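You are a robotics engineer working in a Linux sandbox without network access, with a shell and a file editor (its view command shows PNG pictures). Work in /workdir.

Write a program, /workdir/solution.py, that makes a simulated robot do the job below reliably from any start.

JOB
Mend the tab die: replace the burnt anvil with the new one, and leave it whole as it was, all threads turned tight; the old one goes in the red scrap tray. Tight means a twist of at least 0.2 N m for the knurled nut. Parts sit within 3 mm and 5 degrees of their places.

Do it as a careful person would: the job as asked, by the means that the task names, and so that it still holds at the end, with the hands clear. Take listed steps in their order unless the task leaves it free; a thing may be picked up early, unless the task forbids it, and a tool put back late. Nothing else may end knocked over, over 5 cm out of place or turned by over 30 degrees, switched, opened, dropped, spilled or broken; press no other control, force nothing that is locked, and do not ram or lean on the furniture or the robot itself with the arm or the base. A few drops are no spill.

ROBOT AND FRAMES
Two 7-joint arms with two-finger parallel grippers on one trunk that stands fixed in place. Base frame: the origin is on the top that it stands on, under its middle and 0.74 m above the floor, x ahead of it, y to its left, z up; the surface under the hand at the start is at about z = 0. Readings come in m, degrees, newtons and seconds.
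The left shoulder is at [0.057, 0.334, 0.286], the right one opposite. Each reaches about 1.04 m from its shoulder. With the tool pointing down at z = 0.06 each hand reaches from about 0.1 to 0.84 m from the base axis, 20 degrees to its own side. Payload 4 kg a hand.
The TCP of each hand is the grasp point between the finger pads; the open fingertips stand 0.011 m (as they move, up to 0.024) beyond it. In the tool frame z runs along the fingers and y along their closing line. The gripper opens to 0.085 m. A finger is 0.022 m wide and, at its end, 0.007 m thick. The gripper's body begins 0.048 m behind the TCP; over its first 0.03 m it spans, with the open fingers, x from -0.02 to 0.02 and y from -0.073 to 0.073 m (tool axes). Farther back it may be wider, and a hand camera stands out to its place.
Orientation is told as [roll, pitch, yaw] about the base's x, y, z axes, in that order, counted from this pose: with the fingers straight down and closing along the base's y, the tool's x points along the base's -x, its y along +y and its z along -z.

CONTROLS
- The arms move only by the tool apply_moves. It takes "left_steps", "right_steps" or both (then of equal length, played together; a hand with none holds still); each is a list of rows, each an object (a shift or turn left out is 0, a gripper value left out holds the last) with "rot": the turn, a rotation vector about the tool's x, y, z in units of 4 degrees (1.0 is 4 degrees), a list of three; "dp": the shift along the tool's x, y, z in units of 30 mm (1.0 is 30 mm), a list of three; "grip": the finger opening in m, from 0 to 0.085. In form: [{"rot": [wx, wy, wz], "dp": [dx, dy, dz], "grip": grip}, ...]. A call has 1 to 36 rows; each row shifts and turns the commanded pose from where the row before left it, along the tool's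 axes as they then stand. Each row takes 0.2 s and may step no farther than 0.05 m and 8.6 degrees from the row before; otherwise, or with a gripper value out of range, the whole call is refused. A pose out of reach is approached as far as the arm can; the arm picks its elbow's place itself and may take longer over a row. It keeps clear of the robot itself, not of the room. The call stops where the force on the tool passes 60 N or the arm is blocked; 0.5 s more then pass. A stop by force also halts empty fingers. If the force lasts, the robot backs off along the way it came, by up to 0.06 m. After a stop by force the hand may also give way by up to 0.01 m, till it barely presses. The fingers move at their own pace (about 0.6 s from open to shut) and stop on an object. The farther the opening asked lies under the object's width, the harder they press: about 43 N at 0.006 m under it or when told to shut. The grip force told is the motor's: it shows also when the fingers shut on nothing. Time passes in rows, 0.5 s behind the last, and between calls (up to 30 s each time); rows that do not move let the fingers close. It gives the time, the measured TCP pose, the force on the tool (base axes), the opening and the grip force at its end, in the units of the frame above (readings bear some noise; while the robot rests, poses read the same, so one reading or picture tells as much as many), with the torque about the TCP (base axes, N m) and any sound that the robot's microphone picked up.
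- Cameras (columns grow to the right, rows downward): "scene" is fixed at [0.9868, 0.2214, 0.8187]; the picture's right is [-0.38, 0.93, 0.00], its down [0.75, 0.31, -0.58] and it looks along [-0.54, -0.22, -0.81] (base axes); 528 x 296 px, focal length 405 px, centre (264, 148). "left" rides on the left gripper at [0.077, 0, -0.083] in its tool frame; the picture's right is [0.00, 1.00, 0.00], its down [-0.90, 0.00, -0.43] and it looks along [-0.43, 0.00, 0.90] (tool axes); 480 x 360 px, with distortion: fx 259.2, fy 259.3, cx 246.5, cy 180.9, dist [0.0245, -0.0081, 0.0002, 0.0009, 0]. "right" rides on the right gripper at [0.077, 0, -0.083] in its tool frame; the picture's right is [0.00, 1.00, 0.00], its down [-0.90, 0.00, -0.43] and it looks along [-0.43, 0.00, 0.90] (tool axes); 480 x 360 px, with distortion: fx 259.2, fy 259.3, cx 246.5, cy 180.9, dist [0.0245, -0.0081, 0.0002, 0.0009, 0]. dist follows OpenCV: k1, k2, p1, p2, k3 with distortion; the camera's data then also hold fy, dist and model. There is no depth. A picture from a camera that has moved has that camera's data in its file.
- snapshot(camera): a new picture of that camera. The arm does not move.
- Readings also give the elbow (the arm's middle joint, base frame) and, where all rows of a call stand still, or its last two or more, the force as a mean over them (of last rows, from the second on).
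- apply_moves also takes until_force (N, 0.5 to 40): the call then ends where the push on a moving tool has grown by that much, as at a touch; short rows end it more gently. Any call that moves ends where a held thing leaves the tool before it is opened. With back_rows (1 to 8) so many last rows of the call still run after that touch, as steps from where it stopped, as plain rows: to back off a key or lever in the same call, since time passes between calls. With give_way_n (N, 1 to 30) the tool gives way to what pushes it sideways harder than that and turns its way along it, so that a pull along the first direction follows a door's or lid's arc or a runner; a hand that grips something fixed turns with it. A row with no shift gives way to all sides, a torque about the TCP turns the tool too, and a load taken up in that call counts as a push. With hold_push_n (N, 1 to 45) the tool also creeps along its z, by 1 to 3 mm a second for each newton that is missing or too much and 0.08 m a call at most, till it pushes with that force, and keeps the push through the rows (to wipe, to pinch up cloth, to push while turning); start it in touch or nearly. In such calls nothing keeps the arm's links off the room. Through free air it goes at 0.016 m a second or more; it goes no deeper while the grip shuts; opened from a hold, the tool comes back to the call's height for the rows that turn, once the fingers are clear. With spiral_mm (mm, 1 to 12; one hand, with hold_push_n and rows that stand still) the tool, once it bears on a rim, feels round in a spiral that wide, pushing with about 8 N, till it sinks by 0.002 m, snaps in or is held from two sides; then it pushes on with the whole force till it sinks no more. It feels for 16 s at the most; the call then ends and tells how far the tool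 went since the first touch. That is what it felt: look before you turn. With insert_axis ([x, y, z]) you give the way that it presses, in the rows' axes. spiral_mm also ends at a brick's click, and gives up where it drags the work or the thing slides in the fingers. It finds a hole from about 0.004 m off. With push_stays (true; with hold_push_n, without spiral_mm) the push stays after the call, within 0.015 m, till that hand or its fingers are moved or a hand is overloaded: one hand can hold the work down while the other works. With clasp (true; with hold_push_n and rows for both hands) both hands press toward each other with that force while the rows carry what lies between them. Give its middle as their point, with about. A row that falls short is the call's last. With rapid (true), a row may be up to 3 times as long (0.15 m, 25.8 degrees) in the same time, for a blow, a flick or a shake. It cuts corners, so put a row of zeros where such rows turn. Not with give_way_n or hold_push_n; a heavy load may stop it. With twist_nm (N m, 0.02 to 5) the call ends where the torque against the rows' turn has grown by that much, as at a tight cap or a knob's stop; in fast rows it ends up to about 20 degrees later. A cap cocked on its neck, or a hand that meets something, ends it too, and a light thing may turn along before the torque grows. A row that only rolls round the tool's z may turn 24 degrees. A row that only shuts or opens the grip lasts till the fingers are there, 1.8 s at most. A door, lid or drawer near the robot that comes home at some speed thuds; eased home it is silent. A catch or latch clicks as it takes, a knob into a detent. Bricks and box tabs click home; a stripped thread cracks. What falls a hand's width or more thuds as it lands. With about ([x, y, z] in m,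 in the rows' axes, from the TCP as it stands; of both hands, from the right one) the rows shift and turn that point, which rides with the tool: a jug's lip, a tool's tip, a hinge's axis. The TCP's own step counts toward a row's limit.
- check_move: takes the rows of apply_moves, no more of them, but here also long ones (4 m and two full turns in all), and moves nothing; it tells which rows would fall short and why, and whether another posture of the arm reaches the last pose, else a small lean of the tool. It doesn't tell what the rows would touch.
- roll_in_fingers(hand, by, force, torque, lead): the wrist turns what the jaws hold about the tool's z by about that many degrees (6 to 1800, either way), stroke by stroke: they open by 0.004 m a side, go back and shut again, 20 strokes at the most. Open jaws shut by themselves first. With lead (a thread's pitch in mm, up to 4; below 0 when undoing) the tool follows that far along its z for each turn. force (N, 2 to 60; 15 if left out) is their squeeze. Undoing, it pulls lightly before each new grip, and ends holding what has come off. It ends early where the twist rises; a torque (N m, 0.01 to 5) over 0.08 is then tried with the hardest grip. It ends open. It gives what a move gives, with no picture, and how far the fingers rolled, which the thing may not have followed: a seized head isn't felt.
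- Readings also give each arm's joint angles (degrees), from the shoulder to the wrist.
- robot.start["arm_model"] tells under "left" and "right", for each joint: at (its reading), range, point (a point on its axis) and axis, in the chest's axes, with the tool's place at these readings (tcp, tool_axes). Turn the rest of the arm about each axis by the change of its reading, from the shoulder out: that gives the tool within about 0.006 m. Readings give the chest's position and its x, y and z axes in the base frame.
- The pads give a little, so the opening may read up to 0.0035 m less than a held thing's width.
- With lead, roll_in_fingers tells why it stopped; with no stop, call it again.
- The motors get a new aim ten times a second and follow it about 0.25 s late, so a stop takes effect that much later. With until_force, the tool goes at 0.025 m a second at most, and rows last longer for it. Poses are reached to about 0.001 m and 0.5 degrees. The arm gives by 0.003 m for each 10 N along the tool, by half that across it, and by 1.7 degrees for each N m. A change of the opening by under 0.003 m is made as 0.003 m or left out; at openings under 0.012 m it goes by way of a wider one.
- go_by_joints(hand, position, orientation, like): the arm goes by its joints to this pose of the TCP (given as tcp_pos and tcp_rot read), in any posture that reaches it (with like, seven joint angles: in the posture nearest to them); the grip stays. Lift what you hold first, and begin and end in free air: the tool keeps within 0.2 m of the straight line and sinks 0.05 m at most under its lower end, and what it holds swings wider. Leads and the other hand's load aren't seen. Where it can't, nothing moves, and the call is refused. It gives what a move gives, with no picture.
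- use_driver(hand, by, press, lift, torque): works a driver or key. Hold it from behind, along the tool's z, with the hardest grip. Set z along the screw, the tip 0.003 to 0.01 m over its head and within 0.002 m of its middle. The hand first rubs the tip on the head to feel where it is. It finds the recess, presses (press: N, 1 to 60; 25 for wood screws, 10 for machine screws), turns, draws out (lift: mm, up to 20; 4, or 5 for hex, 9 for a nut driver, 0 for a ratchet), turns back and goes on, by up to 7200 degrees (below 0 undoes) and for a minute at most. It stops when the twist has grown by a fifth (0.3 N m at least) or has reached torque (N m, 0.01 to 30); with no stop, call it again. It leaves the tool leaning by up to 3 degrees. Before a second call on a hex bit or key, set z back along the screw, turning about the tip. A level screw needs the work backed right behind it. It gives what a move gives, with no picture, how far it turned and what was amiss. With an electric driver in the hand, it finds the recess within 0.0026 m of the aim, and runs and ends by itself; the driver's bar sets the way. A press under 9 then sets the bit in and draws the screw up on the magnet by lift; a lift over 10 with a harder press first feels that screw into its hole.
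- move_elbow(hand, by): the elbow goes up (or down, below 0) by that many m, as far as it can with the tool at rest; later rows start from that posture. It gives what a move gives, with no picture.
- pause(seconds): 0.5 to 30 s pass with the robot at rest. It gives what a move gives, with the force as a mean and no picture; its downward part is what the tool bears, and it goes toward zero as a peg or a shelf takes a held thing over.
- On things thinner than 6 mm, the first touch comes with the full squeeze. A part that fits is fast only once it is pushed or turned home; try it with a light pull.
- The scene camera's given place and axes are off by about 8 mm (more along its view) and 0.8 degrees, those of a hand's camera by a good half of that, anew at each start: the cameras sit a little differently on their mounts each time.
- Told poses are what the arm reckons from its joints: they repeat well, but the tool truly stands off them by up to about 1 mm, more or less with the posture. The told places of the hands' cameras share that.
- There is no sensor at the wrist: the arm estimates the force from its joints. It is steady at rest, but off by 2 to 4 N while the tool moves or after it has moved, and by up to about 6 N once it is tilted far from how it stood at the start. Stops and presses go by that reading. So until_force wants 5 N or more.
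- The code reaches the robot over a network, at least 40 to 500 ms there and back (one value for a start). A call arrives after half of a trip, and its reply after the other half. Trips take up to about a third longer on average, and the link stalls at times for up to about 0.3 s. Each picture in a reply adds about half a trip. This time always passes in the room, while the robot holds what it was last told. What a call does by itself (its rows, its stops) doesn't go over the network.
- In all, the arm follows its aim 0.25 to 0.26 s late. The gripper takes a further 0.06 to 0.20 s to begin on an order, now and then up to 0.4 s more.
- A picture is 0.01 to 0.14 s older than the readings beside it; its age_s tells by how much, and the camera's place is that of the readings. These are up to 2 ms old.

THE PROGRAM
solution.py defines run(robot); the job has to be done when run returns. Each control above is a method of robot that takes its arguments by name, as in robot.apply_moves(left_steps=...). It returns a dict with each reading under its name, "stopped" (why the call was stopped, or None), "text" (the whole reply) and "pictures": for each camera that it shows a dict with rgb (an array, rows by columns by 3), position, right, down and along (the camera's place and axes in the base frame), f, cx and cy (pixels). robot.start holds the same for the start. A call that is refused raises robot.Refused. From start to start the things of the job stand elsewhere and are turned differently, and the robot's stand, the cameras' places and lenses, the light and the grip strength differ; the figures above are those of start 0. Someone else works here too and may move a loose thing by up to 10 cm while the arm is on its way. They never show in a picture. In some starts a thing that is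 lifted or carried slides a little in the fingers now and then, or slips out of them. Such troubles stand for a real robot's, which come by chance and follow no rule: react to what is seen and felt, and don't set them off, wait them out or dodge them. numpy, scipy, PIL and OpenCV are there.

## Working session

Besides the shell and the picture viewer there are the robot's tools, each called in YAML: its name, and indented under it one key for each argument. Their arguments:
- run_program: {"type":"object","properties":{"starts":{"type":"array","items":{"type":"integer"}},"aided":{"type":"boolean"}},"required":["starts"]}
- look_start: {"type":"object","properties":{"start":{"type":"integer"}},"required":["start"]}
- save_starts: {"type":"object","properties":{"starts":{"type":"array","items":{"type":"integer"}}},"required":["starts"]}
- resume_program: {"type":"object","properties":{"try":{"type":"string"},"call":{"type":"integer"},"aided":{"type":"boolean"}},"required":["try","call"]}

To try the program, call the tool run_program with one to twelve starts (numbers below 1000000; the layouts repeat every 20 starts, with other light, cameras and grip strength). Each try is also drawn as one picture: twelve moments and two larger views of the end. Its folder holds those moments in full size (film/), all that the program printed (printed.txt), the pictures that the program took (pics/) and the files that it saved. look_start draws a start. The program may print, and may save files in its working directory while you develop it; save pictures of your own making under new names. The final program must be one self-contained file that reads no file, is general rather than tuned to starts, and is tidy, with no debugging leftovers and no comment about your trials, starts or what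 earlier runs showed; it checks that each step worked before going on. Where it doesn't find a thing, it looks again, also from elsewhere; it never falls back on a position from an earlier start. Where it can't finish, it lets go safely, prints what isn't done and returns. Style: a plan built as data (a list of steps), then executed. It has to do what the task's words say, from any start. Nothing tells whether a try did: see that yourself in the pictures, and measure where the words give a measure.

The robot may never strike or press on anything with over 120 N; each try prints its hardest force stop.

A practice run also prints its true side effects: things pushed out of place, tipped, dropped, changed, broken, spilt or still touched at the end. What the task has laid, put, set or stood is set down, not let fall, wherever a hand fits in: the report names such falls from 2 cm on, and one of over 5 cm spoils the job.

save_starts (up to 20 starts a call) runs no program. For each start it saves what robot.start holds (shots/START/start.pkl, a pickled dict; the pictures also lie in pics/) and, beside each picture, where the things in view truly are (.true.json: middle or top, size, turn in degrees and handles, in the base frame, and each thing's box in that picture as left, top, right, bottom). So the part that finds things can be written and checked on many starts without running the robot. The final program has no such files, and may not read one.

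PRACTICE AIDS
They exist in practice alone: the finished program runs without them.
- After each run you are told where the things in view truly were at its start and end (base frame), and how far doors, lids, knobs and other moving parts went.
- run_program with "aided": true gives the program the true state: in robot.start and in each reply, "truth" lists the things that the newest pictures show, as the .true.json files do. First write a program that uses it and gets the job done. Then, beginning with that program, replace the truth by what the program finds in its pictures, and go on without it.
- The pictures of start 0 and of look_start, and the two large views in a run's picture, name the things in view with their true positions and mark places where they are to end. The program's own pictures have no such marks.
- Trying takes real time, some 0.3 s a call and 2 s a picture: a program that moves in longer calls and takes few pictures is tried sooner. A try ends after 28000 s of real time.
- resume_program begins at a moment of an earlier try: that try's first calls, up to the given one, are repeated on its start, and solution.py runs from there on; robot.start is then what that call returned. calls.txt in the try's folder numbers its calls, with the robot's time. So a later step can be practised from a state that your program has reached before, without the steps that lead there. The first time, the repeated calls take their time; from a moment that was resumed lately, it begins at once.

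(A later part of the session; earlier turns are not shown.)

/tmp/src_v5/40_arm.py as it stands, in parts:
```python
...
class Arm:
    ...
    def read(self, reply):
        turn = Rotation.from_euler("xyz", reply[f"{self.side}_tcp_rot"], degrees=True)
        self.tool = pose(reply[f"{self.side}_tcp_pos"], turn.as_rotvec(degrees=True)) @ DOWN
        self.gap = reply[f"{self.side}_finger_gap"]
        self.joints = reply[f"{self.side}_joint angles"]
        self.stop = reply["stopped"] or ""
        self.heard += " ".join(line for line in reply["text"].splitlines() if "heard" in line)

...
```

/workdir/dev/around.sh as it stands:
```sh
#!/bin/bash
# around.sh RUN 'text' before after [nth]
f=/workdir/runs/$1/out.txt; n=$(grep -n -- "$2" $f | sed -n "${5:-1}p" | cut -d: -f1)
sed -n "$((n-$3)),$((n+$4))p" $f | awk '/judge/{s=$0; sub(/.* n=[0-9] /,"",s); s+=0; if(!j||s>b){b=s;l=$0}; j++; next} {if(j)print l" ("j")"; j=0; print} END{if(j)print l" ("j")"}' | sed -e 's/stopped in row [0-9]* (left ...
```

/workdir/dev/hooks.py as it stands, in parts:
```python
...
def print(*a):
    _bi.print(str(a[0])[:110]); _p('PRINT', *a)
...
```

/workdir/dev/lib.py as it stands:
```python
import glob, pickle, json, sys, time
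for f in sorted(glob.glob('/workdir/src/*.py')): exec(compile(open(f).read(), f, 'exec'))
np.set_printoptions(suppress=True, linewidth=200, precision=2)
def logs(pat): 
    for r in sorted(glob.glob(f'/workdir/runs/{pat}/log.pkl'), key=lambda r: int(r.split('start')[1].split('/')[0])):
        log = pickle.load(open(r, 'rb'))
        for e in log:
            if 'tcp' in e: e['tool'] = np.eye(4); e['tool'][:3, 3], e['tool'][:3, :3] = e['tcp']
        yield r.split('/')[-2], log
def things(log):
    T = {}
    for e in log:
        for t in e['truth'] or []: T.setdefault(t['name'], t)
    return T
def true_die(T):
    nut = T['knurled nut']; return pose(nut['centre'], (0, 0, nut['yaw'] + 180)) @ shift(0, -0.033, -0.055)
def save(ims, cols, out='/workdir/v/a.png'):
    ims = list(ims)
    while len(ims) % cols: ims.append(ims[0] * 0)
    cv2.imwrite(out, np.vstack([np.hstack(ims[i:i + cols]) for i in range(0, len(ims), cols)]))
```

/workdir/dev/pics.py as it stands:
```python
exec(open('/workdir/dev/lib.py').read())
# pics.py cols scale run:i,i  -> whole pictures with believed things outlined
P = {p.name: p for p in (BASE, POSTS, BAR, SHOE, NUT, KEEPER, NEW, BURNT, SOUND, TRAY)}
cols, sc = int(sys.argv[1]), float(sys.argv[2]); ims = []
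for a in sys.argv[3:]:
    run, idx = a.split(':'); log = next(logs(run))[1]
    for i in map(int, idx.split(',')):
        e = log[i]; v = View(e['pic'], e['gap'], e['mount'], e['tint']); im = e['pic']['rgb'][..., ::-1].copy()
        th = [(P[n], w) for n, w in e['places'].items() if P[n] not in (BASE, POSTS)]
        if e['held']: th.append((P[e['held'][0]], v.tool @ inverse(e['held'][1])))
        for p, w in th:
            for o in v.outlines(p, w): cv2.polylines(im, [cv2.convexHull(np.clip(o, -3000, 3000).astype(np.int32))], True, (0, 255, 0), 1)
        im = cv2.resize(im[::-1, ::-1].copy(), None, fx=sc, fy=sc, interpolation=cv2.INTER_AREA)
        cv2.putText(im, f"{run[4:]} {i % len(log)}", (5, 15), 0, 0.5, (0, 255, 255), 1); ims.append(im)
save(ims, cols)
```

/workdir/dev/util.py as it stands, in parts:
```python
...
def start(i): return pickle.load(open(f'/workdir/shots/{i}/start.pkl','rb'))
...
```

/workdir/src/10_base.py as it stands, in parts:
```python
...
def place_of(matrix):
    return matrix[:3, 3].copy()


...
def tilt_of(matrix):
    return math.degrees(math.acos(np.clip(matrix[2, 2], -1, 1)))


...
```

```bash
cd /workdir; dev/around.sh 032_start1060 'STEP take off the keeper' 0 190 | head -120
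```

```text
STEP take off the keeper plate cpu 21
 #94 [500.1 40.9 164.4] [ -0.1 -0.3 -179.9] F [-1. 1.3 -2.3] 0.0848 J 37 -1 62 -32 
 #95 picture 23
 judge keeper plate xyZ n=1 0.94 moved 0.3 0.2 (1)
 #96 [500.3 40.9 69.5] [ 0.1 0.1 -180. ] F [ 1.1 -0.4 -1.9] 0.0769 J 44 -2 48 -32 
 #97 picture 24
 judge keeper plate xyZ n=1 0.93 moved 1.1 0.0 (1)
 #98 [499.6 40.8 70. ] [ 0.1 0.2 -179.4] F [ 0.7 -0.1 -2.7] 0.0769 J 44 -2 48 -32 
 #99 {'until_force': 10} [500. 40.9 59.9] [ 0.1 0.1 -179.4] F [-0.5 0.3 -0.2] 0.0769 J 45 -2 47 -32 
 FEEL left 0.0
 #100 [500. 40.8 60.1] [ 0.1 0.2 -179.4] F [-0.1 0.3 -0.1] 0.0611 J 45 -2 47 -32 
 #101 [499.5 41.2 80.6] [ 0.1 0.2 -179.4] F [ 0. 0.9 -3.5] 0.0473 J 43 -2 49 -32 stopped in row 5 (left hand): the held thing left the tool; the commanded pose is now the 
PRINT take off the keeper plate: the keeper plate slipped out of the fingers
 #102 [499.4 40.9 80.6] [ 0. 0.2 -179.4] F [ 1.2 1.1 -2.5] 0.0592 J 43 -2 49 -32 
 #103 [500. 41.1 110.4] [ 0. 0.2 -179.4] F [ 0.3 0.3 -5.2] 0.0592 J 40 -2 53 -32 
 #104 [499.7 41.5 164.2] [ 0.1 0.2 -179.4] F [-0.8 0.6 -1.3] 0.0853 J 36 -1 61 -33 
 #105 picture 25
 #106 [499.6 41.5 164.3] [ 0.1 -0.1 85.1] F [-1.7 0.2 -0.5] 0.0853 J 39 16 63 50 
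 #107 picture 26
 #108 [499.7 41.4 164.4] [ -0.3 -0.1 -125.1] F [ 1.2 3. -2.5] 0.0853 J 37 -11 63 -80 
 #109 picture 27
 judge keeper plate xyzXYZ n=3 0.91 moved 1.7 1.7 (5)
 #110 [499.5 40.3 69.5] [ -0.3 0. 179.5] F [ 1.3 -0.8 -1.9] 0.0773 J 44 -1 49 -32 
 #111 picture 28
 judge keeper plate xyZ n=1 0.93 moved 0.8 0.0 (1)
 #112 [499.9 41.5 69.6] [ 0.2 0.1 179. ] F [ 0.4 0.5 -1.7] 0.0773 J 44 -1 48 -32 
 #113 {'until_force': 10} [500. 41. 60.5] [ 0.2 0.1 179. ] F [-0.8 0. 0.2] 0.0773 J 45 -1 47 -32 
 FEEL left 0.0
 #114 [500. 40.9 60.6] [ 0.2 0.1 179. ] F [-0.6 0. 0.2] 0.0611 J 45 -1 47 -32 
 #115 [499.3 41.3 80.4] [ 0.2 0.1 179. ] F [-2.1 0.8 -3. ] 0.0611 J 43 -1 49 -32 
 #116 [607.4 93.2 97.8] [ 0.1 0. 179.5] F [-1.8 1.1 -0.7] 0.0 J 50 -1 61 -22 stopped in row 11 (left hand): the held thing left the tool; the commanded pose is now the
PRINT take off the keeper plate: the keeper plate slipped out of the fingers
 #117 [606.9 93.5 97.6] [ 0.1 0.1 179.4] F [-0.3 0.5 -0.8] 0.012 J 50 -1 61 -22 
 #118 [607. 93.5 128.1] [ 0.1 0.1 179.4] F [-2. 2.1 -2.3] 0.012 J 48 -1 65 -22 
 #119 [606.9 93.4 123.8] [ 0.1 0.1 179.4] F [ 1. -0.7 0.2] 0.0853 J 48 -1 64 -22 
 #120 picture 29
 #121 [607.3 93. 124.1] [-0.1 0. 90.7] F [-1.5 0.8 -1.9] 0.0853 J 50 17 66 55 
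 #122 picture 30
 #123 [607. 93.2 123.6] [ -0.4 0.1 -119.4] F [ 0.1 0.3 -1.6] 0.0853 J 48 -13 66 -76 
 #124 picture 31
 judge keeper plate xyzXYZ n=3 0.88 moved 3.2 22.1 (23)
 #125 check every row is in reach
 #126 [592.4 84.9 56.1] [0.3 0.1 9.1] F [ 0.2 -0.5 0.9] 0.0773 J 58 37 62 122 
 #127 picture 32
 judge keeper plate xyZ n=1 0.92 moved 0.5 0.1 (1)
 #128 [591.6 83.8 56.4] [-0.2 0. 9.1] F [0.9 0.6 0.1] 0.0773 J 58 37 61 122 
 #129 {'until_force': 10} [592. 84. 24.1] [-0.2 0. 9.1] F [-1.1 0.5 -0.9] 0.0773 J 60 38 58 121 
 FEEL left 0.0
 #130 [592.1 84.2 24.3] [-0.2 0. 9.1] F [-1. 1.3 -0.8] 0.0609 J 60 38 58 121 
 #131 [591.6 84.1 44.3] [-0.2 0. 9.1] F [ 0.5 0.8 -5.4] 0.0609 J 59 37 60 122 
 #132 [ 210.8 -122.1 54.4] [ 0. 57.5 135. ] F [ 2.4 1.2 -0.8] 0.0609 J 57 -49 -77 -2 
 #133 [ 210.9 -121.9 54.4] [ 0.1 57.4 135. ] F [ 2.6 1.2 -0.8] 0.0609 J 57 -49 -77 -2 
 #134 picture 33
 GRASP keeper plate slide [-0. -0. -0.2] [ 0. 0. -0.] 
 #135 [ 210.8 -120.9 54.1] [ 0. 57.4 135. ] F [ 2.6 1. -1.3] 0.0609 J 57 -49 -77 -2 
 #136 {'until_force': 8} [ 211.1 -122.1 30.6] [ 0.2 58. 135.1] F [3.9 1.8 0. ] 0.0609 J 62 -48 -80 -5 TOUCH
 FEEL left 1.5
 #137 [ 212.1 -121.9 30.5] [ 0.2 58. 135.2] F [ 4.2 0.3 -0.1] 0.0773 J 62 -47 -80 -5 
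 #138 [ 212.2 -121.9 65. ] [ 0.2 58. 135.2] F [ 2. 0.5 -2.6] 0.0773 J 56 -50 -77 -2 
 #139 [ 211.5 -122.8 440.5] [ 0.2 58. 135.2] F [ 2.1 1.8 -2.7] 0.0773 J -4 -118 -47 94 
 #140 go_by {'position': [np.float64(0.4775), np.float64(0.2847), 0.44], 'orientation': [0, 0, 170], 'like': [10, 15, 0, 70, 0, 100, 0]} [477.5 284.8 439.6] [ -0.1 0.2 169.8] F [ 0
 #141 [ 215.9 -127. 194.4] [ 0.1 0. 134.4] F [-1.3 2.6 -1.7] 0.0853 J 31 12 63 -36 
 #142 picture 34
 judge keeper plate xyZ n=1 0.89 moved 1.1 0.5 (1)
 #143 check every row is in reach
 #144 [ 215.7 -126.2 73.6] [ -0.2 0.1 -44.6] F [-1.4 0.5 -0.1] 0.0773 J 54 51 59 112 
 #145 picture 35
 judge keeper plate xyZ n=1 0.91 moved 0.9 0.3 (1)
 #146 [ 215.5 -126.9 74. ] [ 0.3 0.2 -44.1] F [ 0.1 1.3 -0.4] 0.0773 J 54 51 60 111 
 #147 {'until_force': 10} [ 215.9 -126.9 31.7] [ 0.3 0.2 -44.1] F [-1.9 1.1 -1.4] 0.0773 J 57 55 55 109 
 FEEL left 0.0
 #148 [ 216.1 -127. 32. ] [ 0.3 0.2 -44.1] F [-1.7 1.6 -1. ] 0.0609 J 57 55 55 109 
 #149 [ 215.6 -126.9 51.8] [ 0.3 0.2 -44.1] F [-3.2 2.2 -3.1] 0.0609 J 56 53 57 110 
 #150 [547.8 164.7 131.9] [ -0.1 0.1 -180. ] F [ 0.1 -0.8 -0.6] 0.0609 J 38 3 56 -21 
 #151 [634.5 114.8 58.1] [ -0.1 0.1 180. ] F [-0.6 -0.2 -2.2] 0.0609 J 55 4 59 -23 
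 #152 picture 36
 GRASP keeper plate slide [-0. -0. -0.5] [-0. -0. -0.] 
 #153 [634.6 114.8 58.2] [ -0.1 0.1 180. ] F [-0.6 -0.2 -2.3] 0.0609 J 55 4 59 -23 
 #154 {'until_force': 8} [634.9 115.6 32. ] [ -0.1 0.1 180. ] F [-0.1 1. 0.9] 0.0609 J 57 4 56 -23 TOUCH
 FEEL left 0.5
 #155 [634.9 115.3 31.9] [ -0.1 0.1 180. ] F [0.3 0.4 0.2] 0.0773 J 57 4 56 -23 
 #156 [634.8 115.2 66.9] [ -0.1 0.1 180. ] F [-0.3 -1.2 -3.6] 0.0773 J 54 4 60 -23 
 #157 [635.5 114.2 146.2] [ -0.1 0. -179.5] F [ 0.5 -1.9 -2.3] 0.0853 J 49 4 71 -23 
 #158 picture 37
 judge keeper plate xyZ n=1 0.93 moved 0.7 0.6 (1)
 #159 check left hand would fall short: row 19 (row 19: the arm would meet the robot's body; short by 0.098 m and 0.0 degrees; another posture of the arm reaches 
 #160 check every row is in reach
 #161 [619.3 115.8 77.1] [ 0. -29.8 -0.2] F [ 2.2 2.7 -0.8] 0.0773 J 43 75 25 87 
 #162 picture 38
 judge keeper plate xyZ n=1 0.79 moved 1.7 0.5 (1)
 #163 [621.6 115.3 76.5] [ 0. -29.8 -0.2] F [ 1.7 2.9 -2.7] 0.0773 J 43 75 25 87 
 #164 {'until_force': 10} [621.3 115.4 35.6] [ 0. -29.8 -0.2] F [0.3 0.8 0.2] 0.0773 J 47 86 22 75 
 FEEL left 0.0
 #165 [621.3 115.8 35.3] [ 0.1 -30.1 -0.3] F [-0.4 1.7 -2.1] 0.0609 J 47 87 21 73 
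 #166 [621. 114.9 55.7] [ 0.1 -30.1 -0.3] F [ 0.5 1.8 -2.2] 0.0609 J 45 81 23 80 
 #167 [316.4 41.2 89.6] [-42.8 31.5 159. ] F [ 0.9 1.1 -2.7] 0.0609 J 48 47 67 -108 
 #168 [253.2 18.9 43.8] [ -0.6 60.2 -135.8] F [-1.9 2. 1.3] 0.0609 J 62 32 74 -155 
 #169 picture 39
 GRASP keeper plate slide [ 0. -0. -1.4] [-0. 0. 0.] 
 #170 [253.3 18.9 43.9] [ 0.2 60. -134.6] F [-3. 2.2 -1.3] 0.0609 J 62 32 74 -156 
 #171 {'until_force': 8} [253.1 18.5 19.7] [ 0.2 60. -134.6] F [-1.2 4.8 -0.7] 0.0609 J 65 32 72 -157 TOUCH
 FEEL left 0.4
 #172 [253.1 18.5 19.7] [ 0.2 60. -134.6] F [-0.9 4.9 -1.5] 0.0773 J 65 32 72 -157 
 #173 [253.6 18.9 54.9] [ 0.2 60. -134.5] F [-0.9 2.3 -3.1] 0.0773 J 61 32 75 -155 
 #174 [260.9 25. 123.9] [-0.3 0. 45.2] F [-2.3 1.3 -1.2] 0.0853 J 36 40 50 38 
 #175 picture 40
 judge keeper plate xyZ n=1 0.91 moved 0.2 0.3 (1)
STEP tell the burnt anvil from the sound one cpu 68
 #176 [498.5 26. 149.2] [ 0. -0.1 145. ] F [-0.7 -0.2 -1.7] 0.0853 J 42 21 63 -16 
 #177 picture 41
STEP put the burnt anvil in the scrap tray cpu 68
 #178 [694.4 -18.5 158.9] [ 5. 8. -176.5] F [-1.1 0.8 -1.2] 0.0853 J 60 16 74 -38 
 #179 picture 42
 judge scrap tray xyZ n=1 0.65 moved 0.2 0.1 (1)
 #180 [489. 25.5 152.1] [ 0.3 0.1 179.9] F [-0.1 1. -1.7] 0.0853 J 39 15 60 -47 
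 #181 picture 43
 judge burnt anvil xyZ n=1 0.73 moved 0.3 0.1 (1)
 #182 [488.5 25.6 82.9] [ -0.2 -0.1 179.9] F [-1.7 1.8 -1.2] 0.0275 J 45 17 52 -48 
 #183 picture 44
 judge burnt anvil xyZ n=1 0.67 moved 0.6 0.1 (1)
```

```bash
cd /workdir && grep -n "60 N\|passed\|force on the tool" runs/032_start1070/out.txt | grep -v changed | head; grep -n "STEP" runs/032_start1070/out.txt; cat runs/032_start1070/printed.txt
```

```text
403:  #283 apply  [601.7   7.2 109. ] [  0.1   0.1 179.8] F [-0.2  0.   2.2] gap 0.0381 J 54 -2 68 -30 stopped in row 2 (left hand): the force on the tool passed its limit at 60 N (the readings
1:STEP find the die cpu 0
20:STEP find the new anvil cpu 3
34:STEP find the scrap tray cpu 8
45:STEP take off the stop bar cpu 11
68:STEP take off the upper shoe cpu 12
91:STEP undo the knurled nut cpu 13
133:STEP take off the keeper plate cpu 14
156:STEP tell the burnt anvil from the sound one cpu 16
159:STEP put the burnt anvil in the scrap tray cpu 16
190:STEP set the new anvil in its pocket cpu 17
263:STEP see that the sound anvil is still in its pocket cpu 26
267:STEP put back the keeper plate cpu 27
298:STEP turn the knurled nut tight cpu 29
351:STEP put back the upper shoe cpu 32
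382:STEP press the stop bar home cpu 39
415:STEP see that the burnt anvil is still in the tray cpu 42
419:STEP take the hand clear cpu 42
The die is mended.
```

```bash
cd /workdir && W=330 dev/around.sh 032_start1070 'passed its limit' 14 8; python dev/pics.py 3 1 032_start1060:29,30,31,32,34,37
```

```text
 #272 [586.4 -96.1 44.3] [ -0.1 0.2 -179.8] F [-0.1 0. -0.2] 0.0375 J 65 -2 70 -38 
 #273 {'until_force': 10} [586. -96. 26.7] [ -0.2 0.2 -179.8] F [ 1.5 0.2 -0.1] 0.0375 J 66 -2 68 -38 
 FEEL left 0.0
 #274 [587.1 -96. 27.3] [ 0.2 0. 179.8] F [ 0.2 -1.1 1. ] 0.0221 J 66 -2 68 -38 
 #275 [586.4 -95.7 45.9] [ 0.1 0. 179.8] F [-0.2 0.3 -2.1] 0.0221 J 65 -2 70 -38 
 #276 [600.7 6.3 146.4] [ 0.1 0. 179.8] F [ 0.5 -2.3 2.2] 0.0221 J 51 -2 73 -30 
 #277 picture 69
 GRASP stop bar slide [ 0. -0. 5.] [ 0. 0. -0.] 
 #278 [601.3 7.2 146. ] [ 0.1 0. 179.8] F [ 0.8 -1.9 2.4] 0.0221 J 52 -2 73 -30 
 #279 {'until_force': 10} [601.5 7.5 117.7] [ 0.1 -0.2 179.8] F [-2.9 0.1 1.6] 0.0221 J 53 -2 69 -29 
 FEEL left -4.0
 #280 {'until_force': 40} [601.3 6.9 117. ] [ 0.3 0. 179.8] F [-8.8 3.4 16.5] 0.0221 J 53 -2 69 -29 
 #281 {'hold_push_n': 45} [601.1 7.2 115.9] [ 0.2 0.2 179.9] F [-21. 10.1 43.8] 0.0221 J 53 -2 69 -30 heard: snap
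 #282 [601.3 7.3 115.1] [ 0.2 0.1 179.9] F [-0.2 -0.7 0.3] 0.0381 J 53 -2 68 -30 
 #283 [601.7 7.2 109. ] [ 0.1 0.1 179.8] F [-0.2 0. 2.2] 0.0381 J 54 -2 68 -30 stopped in row 2 (left hand): the force on the tool passed its limit at 60 N (the readings
 #284 [599.9 7.4 216. ] [ 0.1 0.1 179.8] F [-1.6 -0.9 -0.7] 0.0851 J 49 -2 83 -30 
 #285 picture 70
 #286 [600.2 7.4 215.8] [-0.2 -0.4 86.6] F [ 0.6 -1.7 -0.8] 0.0851 J 50 13 84 56 
 #287 picture 71
 #288 [600.4 7.1 216.1] [ 0. -0.1 -123.6] F [-0.1 -0.5 -1.2] 0.0851 J 49 -10 84 -82 
 #289 picture 72
 judge stop bar xyZ n=3 0.86 moved 0.1 0.1 (2)
```

View /workdir/v/a.png

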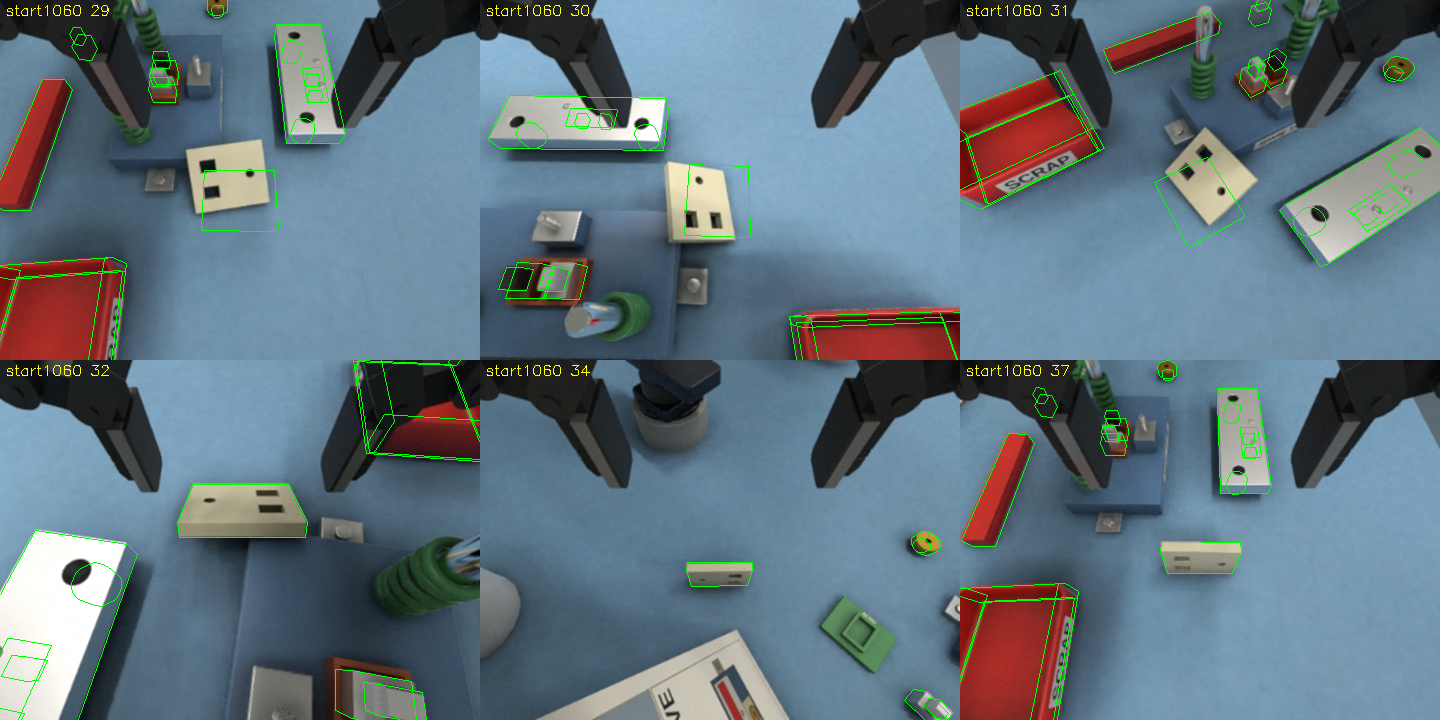

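```bash
cd /workdir && sed -n '395,404p' runs/032_start1070/out.txt | cut -c1-420; tail -22 runs/032_start1070/calls.txt | head -14| cut -c1-260; for s in 1061 1063 1075; do echo $s; dev/around.sh 032_start$s "'until_force': 40" 5 4; done; python - <<'E'
exec(open('/workdir/dev/lib.py').read())
log=next(logs('032_start1060'))[1]
for i in (29,32,34,37,40): 
    w=log[i]['places'].get('keeper plate'); print(i, round(tilt_of(w)), place_of(w)*1000)
E
```

```text
  #277 picture 69
    GRASP stop bar slide [ 0. -0.  5.] [ 0.  0. -0.] 
  #278 apply  [601.3   7.2 146. ] [  0.1   0.  179.8] F [ 0.8 -1.9  2.4] gap 0.0221 J 52 -2 73 -30 
  #279 apply {'until_force': 10} [601.5   7.5 117.7] [  0.1  -0.2 179.8] F [-2.9  0.1  1.6] gap 0.0221 J 53 -2 69 -29 
    FEEL left -4.0
  #280 apply {'until_force': 40} [601.3   6.9 117. ] [  0.3   0.  179.8] F [-8.8  3.4 16.5] gap 0.0221 J 53 -2 69 -29 
  #281 apply {'hold_push_n': 45} [601.1   7.2 115.9] [  0.2   0.2 179.9] F [-21.   10.1  43.8] gap 0.0221 J 53 -2 69 -30  heard: snap
  #282 apply  [601.3   7.3 115.1] [  0.2   0.1 179.9] F [-0.2 -0.7  0.3] gap 0.0381 J 53 -2 68 -30 
  #283 apply  [601.7   7.2 109. ] [  0.1   0.1 179.8] F [-0.2  0.   2.2] gap 0.0381 J 54 -2 68 -30 stopped in row 2 (left hand): the force on the tool passed its limit at 60 N (the readings
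  #284 apply  [599.9   7.4 216. ] [  0.1   0.1 179.8] F [-1.6 -0.9 -0.7] gap 0.0851 J 49 -2 83 -30 
272 828.5 s apply_moves
273 831.2 s apply_moves
274 832.4 s apply_moves
275 834.0 s apply_moves
276 837.5 s apply_moves
277 837.6 s snapshot
278 839.0 s apply_moves
279 843.0 s apply_moves
280 845.4 s apply_moves
281 848.4 s apply_moves
282 849.8 s apply_moves
283 850.8 s apply_moves
284 853.0 s apply_moves
285 853.1 s snapshot
1061
 #247 {'until_force': 10} [498.9 57.4 115.8] [ 0.2 0. -180. ] F [-0.2 0.5 0.3] 0.0221 J 39 0 53 -32 TOUCH
 FEEL left 8.3
 #248 {'hold_push_n': 10, 'spiral_mm': 4} [499.3 57.2 115.3] [ 0.5 1. -179.4] F [-4.3 -2.9 3. ] 0.0221 J 38 0 51 -32 the left tool went since the first touch: [0.0004, -0.0001, -0.
 #249 picture 64
 GRASP stop bar slide [-0. 0. 1.4] [-0. 0. -0.] 
 #250 {'until_force': 40} [499.2 57.3 113.8] [ 0.7 0.8 -179.4] F [-13.1 4.4 39.8] 0.0221 J 38 0 51 -32 heard: snap
 #251 [499.1 57.4 113.8] [ 0.7 0.9 -179.4] F [-0.9 -0.1 -2.3] 0.0379 J 38 0 51 -32 
 #252 [499.7 59.4 124.7] [ 0.4 -0.2 -179. ] F [ 0.5 -0.8 -1.7] 0.0379 J 38 -1 54 -32 
 #253 [499.5 57.3 216.3] [ 0.1 0.2 -179.5] F [-0.1 0.3 -0.4] 0.0852 J 32 0 68 -32 
 #254 picture 65
1063
 #245 picture 63
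 GRASP stop bar slide [-0. -0. 0.] [-0. 0. 0.] 
 #246 [549.2 57.1 142.9] [ 0. -0.2 179.7] F [0.3 2.9 0.7] 0.022 J 42 0 63 -28 
 #247 {'until_force': 10} [549.6 56.5 115.2] [ 0. -0.2 179.7] F [0.2 3.8 8.3] 0.022 J 44 -1 59 -28 
 FEEL left 0.5
 #248 {'until_force': 40} [549. 56.5 113.9] [ 0.1 -0.2 179.8] F [-10.8 6.9 32.6] 0.022 J 44 -1 59 -28 heard: snap
 #249 [548.9 56.6 113.7] [ 0. -0.2 179.8] F [-0.2 1.5 1.1] 0.0381 J 44 -1 59 -28 
 #250 [549.6 56.7 130.2] [ 0.1 -0.2 179.8] F [-0.1 0.4 -1.1] 0.0381 J 43 -1 61 -28 
 #251 [549. 56.6 215.6] [ 0. 0.4 179.7] F [ 0.2 2.2 -0.4] 0.0853 J 38 0 73 -29 
 #252 picture 64
1075
 #245 picture 63
 GRASP stop bar slide [-0. 0. -0.4] [0. 0. 0.] 
 #246 [600.6 7.1 143.6] [ -0.1 0. -180. ] F [-2.1 1.5 -0.7] 0.022 J 52 0 73 -31 
 #247 {'until_force': 10} [600.6 6.7 115.4] [ -0.7 0. -180. ] F [-0.3 -0.1 1.5] 0.022 J 53 0 70 -31 TOUCH
 FEEL left 1.2
 #248 {'until_force': 40} [600.7 6.6 114.9] [ -0.2 -0.1 179.9] F [-10. 4.8 25.4] 0.022 J 53 0 69 -31 
 #249 {'hold_push_n': 45} [600.6 7.2 113.6] [ 0. 0.2 180. ] F [-20.1 11.4 44.5] 0.022 J 53 0 68 -31 heard: snap
 #250 [600.8 6.9 113. ] [ 0. 0.2 180. ] F [-0.3 0.6 0.4] 0.038 J 53 0 68 -31 
 #251 [601.8 7.1 117.9] [ 0.1 0. -179.9] F [-0.8 -0.2 0.4] 0.038 J 53 0 69 -31 
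 #252 [600.6 6.7 216.6] [ 0.2 0.1 -179.9] F [ 0.8 0.8 -0.5] 0.0852 J 49 0 83 -31 
29 0 [607.4   93.17   0.05]
32 148 [594.78  84.76  21.5 ]
34 90 [ 212.55 -122.34   26.  ]
37 90 [639.37 114.83  26.  ]
40 0 [260.37  24.83   0.  ]
```

```bash
cd /workdir && cat > solution.py <<'E'
import numpy as np
def run(robot):
    def show(tag, r):
        print(tag, r['left_tcp_pos'], r['left_wrist_force'], r['left_finger_gap'], r['stopped'])
    show('start', robot.start); print(robot.start['text'][:900])
    r = robot.apply_moves(left_steps=[{'grip': 0.038}]); show('open', r); print(r['text'][:900])
    r = robot.apply_moves(left_steps=[{'dp': [0, 0, -1.65]}]); show('up 49.5', r)
    r = robot.apply_moves(left_steps=[{'dp': [0, 0, 0]}] * 2); show('rest', r)
E
```

```text
(no output)
```

resume_program:
  try: "032_start1070"
  call: 281

```text
start 1070: the program ran to its end; ended at 852 s after 3 calls; force stops 0; side effects: none; picture: runs/033_start1070/film.png
truly, at the start (base frame, m): anvil middle [0.611, 0.025, 0.038], turned -180.0 degrees; new anvil middle [0.713, 0.061, 0.01], turned -27.0 degrees; keeper plate middle [0.6, 0.041, 0.044], turned -180.0 degrees; upper die shoe middle [0.6, 0.013, 0.073], turned -180.0 degrees; knurled nut middle [0.6, 0.058, 0.055], turned -180.0 degrees; stop bar middle [0.6, 0.007, 0.096], turned 180.0 degrees; burnt anvil middle [0.589, 0.025, 0.038], turned -180.0 degrees; red scrap tray top [0.815, -0.03, 0.004], turned -177.0 degrees; die leaflet middle [0.506, -0.271, 0.133], turned 177.0 degrees; anvil holder middle [0.45, -0.065, 0.005], turned 180.0 degrees
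truly, at the end (base frame, m): anvil middle [0.611, 0.025, 0.038], turned -180.0 degrees; new anvil middle [0.589, 0.025, 0.038], turned -180.0 degrees; keeper plate middle [0.6, 0.04, 0.044], turned 179.0 degrees; upper die shoe middle [0.6, 0.013, 0.073], turned 180.0 degrees; knurled nut middle [0.6, 0.058, 0.055], turned -76.0 degrees; stop bar middle [0.6, 0.007, 0.096], turned 180.0 degrees; burnt anvil middle [0.821, -0.031, 0.018], turned 122.0 degrees; red scrap tray top [0.815, -0.03, 0.004], turned -177.0 degrees; anvil holder middle [0.45, -0.065, 0.005], turned 180.0 degrees; scrap tray middle [0.815, -0.03, 0.015], turned -177.0 degrees; die leaflet middle [0.506, -0.271, 0.133], turned 177.0 degrees
start [0.601, 0.0072, 0.1159] [-21.0, 10.1, 43.8] 0.0221 None
time: 848.4
left_tcp_pos: [0.601, 0.0072, 0.1159]
left_tcp_rot: [0.2, 0.2, 179.9]
left_wrist_force: [-21.0, 10.1, 43.8]
left_mean force: [-19.39, 9.35, 40.33]
left_moment: [0.48, 0.49, 0.14]
left_finger_gap: 0.0221
left_grasp_force: 43.1
left_joint angles: [31.4, 53.0, 1.9, 58.3, -1.7, 68.6, -29.5]
left_elbow: [0.3498, 0.159, 0.5389]
right_tcp_pos: [0.321, -0.335, 0.47]
right_tcp_rot: [0.0, 0.0, -59.7]
right_wrist_force: [0.9, 1.3, 0.1]
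right_mean force: [0.94, 1.38, 0.09]
right_moment: [-0.28, 0.21, -0.15]
right_finger_gap: 0.0851
right_grasp_force: 0.1
right_joint angles: [-5.1, -5.9, -3.0, 82.1, -0.4, 103.8, 122.3]
right_elbow: [0.0159, -0.3321, 0.704]
left joints allow a turn about the tool's z of: [230.0, -170.0]
chest position: [-0.0002, -0.0, 0.2859]
chest axes: [[1.0, 0.0, 0.0009], [0.0, 1.0, 0.0], [-0.0009, 0.0, 1.0]]
heard: snap
open [0.6012, 0.0072, 0.1152] [-0.2, -0.7, 0.3] 0.0381 None
time: 849.8
left_tcp_pos: [0.6012, 0.0072, 0.1152]
left_tcp_rot: [0.2, 0.1, 179.9]
left_wrist_force: [-0.2, -0.7, 0.3]
left_mean force: [-0.86, -0.51, 0.48]
left_moment: [0.22, -0.15, 0.02]
left_finger_gap: 0.0381
left_grasp_force: 0.1
left_joint angles: [31.4, 53.0, 1.9, 58.3, -1.7, 68.5, -29.6]
left_elbow: [0.3498, 0.159, 0.5389]
right_tcp_pos: [0.3214, -0.335, 0.4697]
right_tcp_rot: [0.0, 0.1, -59.7]
right_wrist_force: [1.1, 0.9, -0.1]
right_mean force: [1.08, 0.89, -0.09]
right_moment: [-0.15, 0.31, -0.14]
right_finger_gap: 0.0851
right_grasp_force: 0.0
right_joint angles: [-5.1, -5.9, -3.0, 82.1, -0.4, 103.8, 122.3]
right_elbow: [0.0159, -0.3321, 0.704]
left joints allow a turn about the tool's z of: [230.0, -170.0]
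chest position: [-0.0, -0.0, 0.2859]
chest axes: [[1.0, 0.0, 0.0], [0.0, 1.0, 0.0], [0.0, 0.0, 1.0]]
up 49.5 [0.6021, 0.0071, 0.1349] [0.3, -1.6, 0.1] 0.0381 None
rest [0.6024, 0.007, 0.1348] [-0.2, -0.9, -0.2] 0.0381 None
```

```bash
cd /workdir && cat > solution.py <<'E'
import numpy as np
def run(robot):
    def show(tag, r):
        print(tag, r['left_tcp_pos'], r['left_wrist_force'], r['left_finger_gap'], r['stopped'])
    r = robot.apply_moves(left_steps=[{'dp': [0, 0, 0]}] * 12, hold_push_n=6); show('ease', r)
    r = robot.apply_moves(left_steps=[{'grip': 0.038}]); show('open', r)
    r = robot.apply_moves(left_steps=[{'dp': [0, 0, -0.007 / 0.03]}] * 5); show('up 35', r)
E
```

```text
(no output)
```

resume_program:
  try: "032_start1070"
  call: 281

```text
start 1070: the program ran to its end; ended at 855 s after 3 calls; force stops 0; side effects: none; picture: runs/034_start1070/film.png
truly, at the start (base frame, m): anvil middle [0.611, 0.025, 0.038], turned -180.0 degrees; new anvil middle [0.713, 0.061, 0.01], turned -27.0 degrees; keeper plate middle [0.6, 0.041, 0.044], turned -180.0 degrees; upper die shoe middle [0.6, 0.013, 0.073], turned -180.0 degrees; knurled nut middle [0.6, 0.058, 0.055], turned -180.0 degrees; stop bar middle [0.6, 0.007, 0.096], turned 180.0 degrees; burnt anvil middle [0.589, 0.025, 0.038], turned -180.0 degrees; red scrap tray top [0.815, -0.03, 0.004], turned -177.0 degrees; die leaflet middle [0.506, -0.271, 0.133], turned 177.0 degrees; anvil holder middle [0.45, -0.065, 0.005], turned 180.0 degrees
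truly, at the end (base frame, m): keeper plate middle [0.6, 0.04, 0.044], turned 179.0 degrees; upper die shoe middle [0.6, 0.013, 0.073], turned 180.0 degrees; knurled nut middle [0.6, 0.058, 0.055], turned -76.0 degrees; stop bar middle [0.6, 0.007, 0.096], turned 180.0 degrees; burnt anvil middle [0.821, -0.031, 0.018], turned 122.0 degrees; red scrap tray top [0.815, -0.03, 0.004], turned -177.0 degrees; anvil holder middle [0.45, -0.065, 0.005], turned 180.0 degrees; scrap tray middle [0.815, -0.03, 0.015], turned -177.0 degrees; die leaflet middle [0.506, -0.271, 0.133], turned 177.0 degrees
ease [0.601, 0.0072, 0.1159] [-7.6, 1.3, 7.1] 0.0221 None
open [0.6011, 0.0072, 0.116] [-0.4, -0.5, 0.9] 0.0381 None
up 35 [0.6023, 0.0078, 0.1478] [0.5, -0.7, 0.0] 0.0381 None
```

```bash
cd /workdir && for d in runs/03[012]_*; do echo -n "${d#runs/} "; awk '/STEP press the stop bar/{f=1} /STEP see that the burnt/{f=0} f&&/until_force|hold_push/{s=$0; sub(/ J .*heard/," heard",s); sub(/ J .*/,"",s); if(s~/40}|45}|heard/){gsub(/ +/," ",s); sub(/.*apply /,"",s); sub(/\] \[[^]]*\] F/,"] F",s); sub(/\[ ?[0-9.]+ +[0-9.]+ /,"[",s); sub(/gap [0-9.]+/,"",s); printf "%s | ", s}}' $d/out.txt | sed -e "s/{'until_force'://g" -e "s/{'hold_push_n':/H/g"; echo; done; grep -h "torque asked" runs/032_start106[01]/out.txt | cut -c1-400
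```

```text
030_start1020  40} [115. ] F [-11. 9.7 34.5]  heard: snap | 
030_start1022  40} [113.7] F [-10.3 -1.8 33.6]  heard: snap | 
030_start1025  40} [115.4] F [-11.8 7. 31.2]  heard: snap | 
030_start1027  40} [115.8] F [-11.2 7.8 33.5]  heard: snap | 
030_start1029 
030_start1031  40} [114.5] F [-12.6 8.1 31.6]  heard: snap | 
030_start1033  40} [115.2] F [-7.8 1.4 32.4]  heard: snap | 
030_start1036  40} [115.5] F [-11.8 7. 31.5]  heard: snap | 
031_start1042  40} [114.5] F [-9.8 -0.3 43.2]  heard: snap | 
031_start1048  40} [113.6] F [-9.4 1.1 34. ]  heard: snap | 
031_start1049  40} [114.6] F [-1. 0.3 1.8]  heard: snap | 
031_start1053  40} [114.4] F [-8.8 -0.4 36.7]  heard: snap | 
032_start1060  40} [114.4] F [-10.2 5.1 28.3]  heard: snap | 
032_start1061  40} [113.8] F [-13.1 4.4 39.8]  heard: snap | 
032_start1063  40} [113.9] F [-10.8 6.9 32.6]  heard: snap | 
032_start1064  40} [114.4] F [-8.8 6.3 30.5]  heard: snap | 
032_start1066  40} [114.4] F [-9.5 5.3 32. ]  heard: snap | 
032_start1070  40} [117. ] F [-8.8 3.4 16.5]  | H 45} [115.9] F [-21. 10.1 43.8]  heard: snap | 
032_start1072  40} [115.1] F [-10.4 9.1 37.3]  heard: snap | 
032_start1074  40} [114.2] F [-9.9 7.5 34.4]  heard: snap | 
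032_start1075  40} [114.9] F [-10. 4.8 25.4]  | H 45} [113.6] F [-20.1 11.4 44.5]  heard: snap | 
032_start1077  40} [114.9] F [-9.5 7.8 33.3]  heard: snap | 
032_start1078  40} [115.2] F [-10.6 3.2 27.9]  heard: snap | 
032_start1079  40} [114.4] F [-13.2 6.8 30.6]  heard: snap | 
  #288 roll_ {'by': 230, 'lead': 1.0, 'force': 20, 'torque': 0.45} [500.4  58.5  75.3] [  -0.1    0.2 -156.7] F [-3.7 -1.5 -2.4] gap 0.0384 J 42 -7 48 -49 the twist at the wrist rose to the torque asked for fingers rolled: 96.0
  #208 roll_ {'by': 230, 'lead': 1.0, 'force': 20, 'torque': 0.45} [499.6 108.2  75.7] [   0.2    0.2 -139.7] F [-1.2  0.3 -0.6] gap 0.0384 J 40 -12 45 -57 the twist at the wrist rose to the torque asked for fingers rolled: 96.0
```

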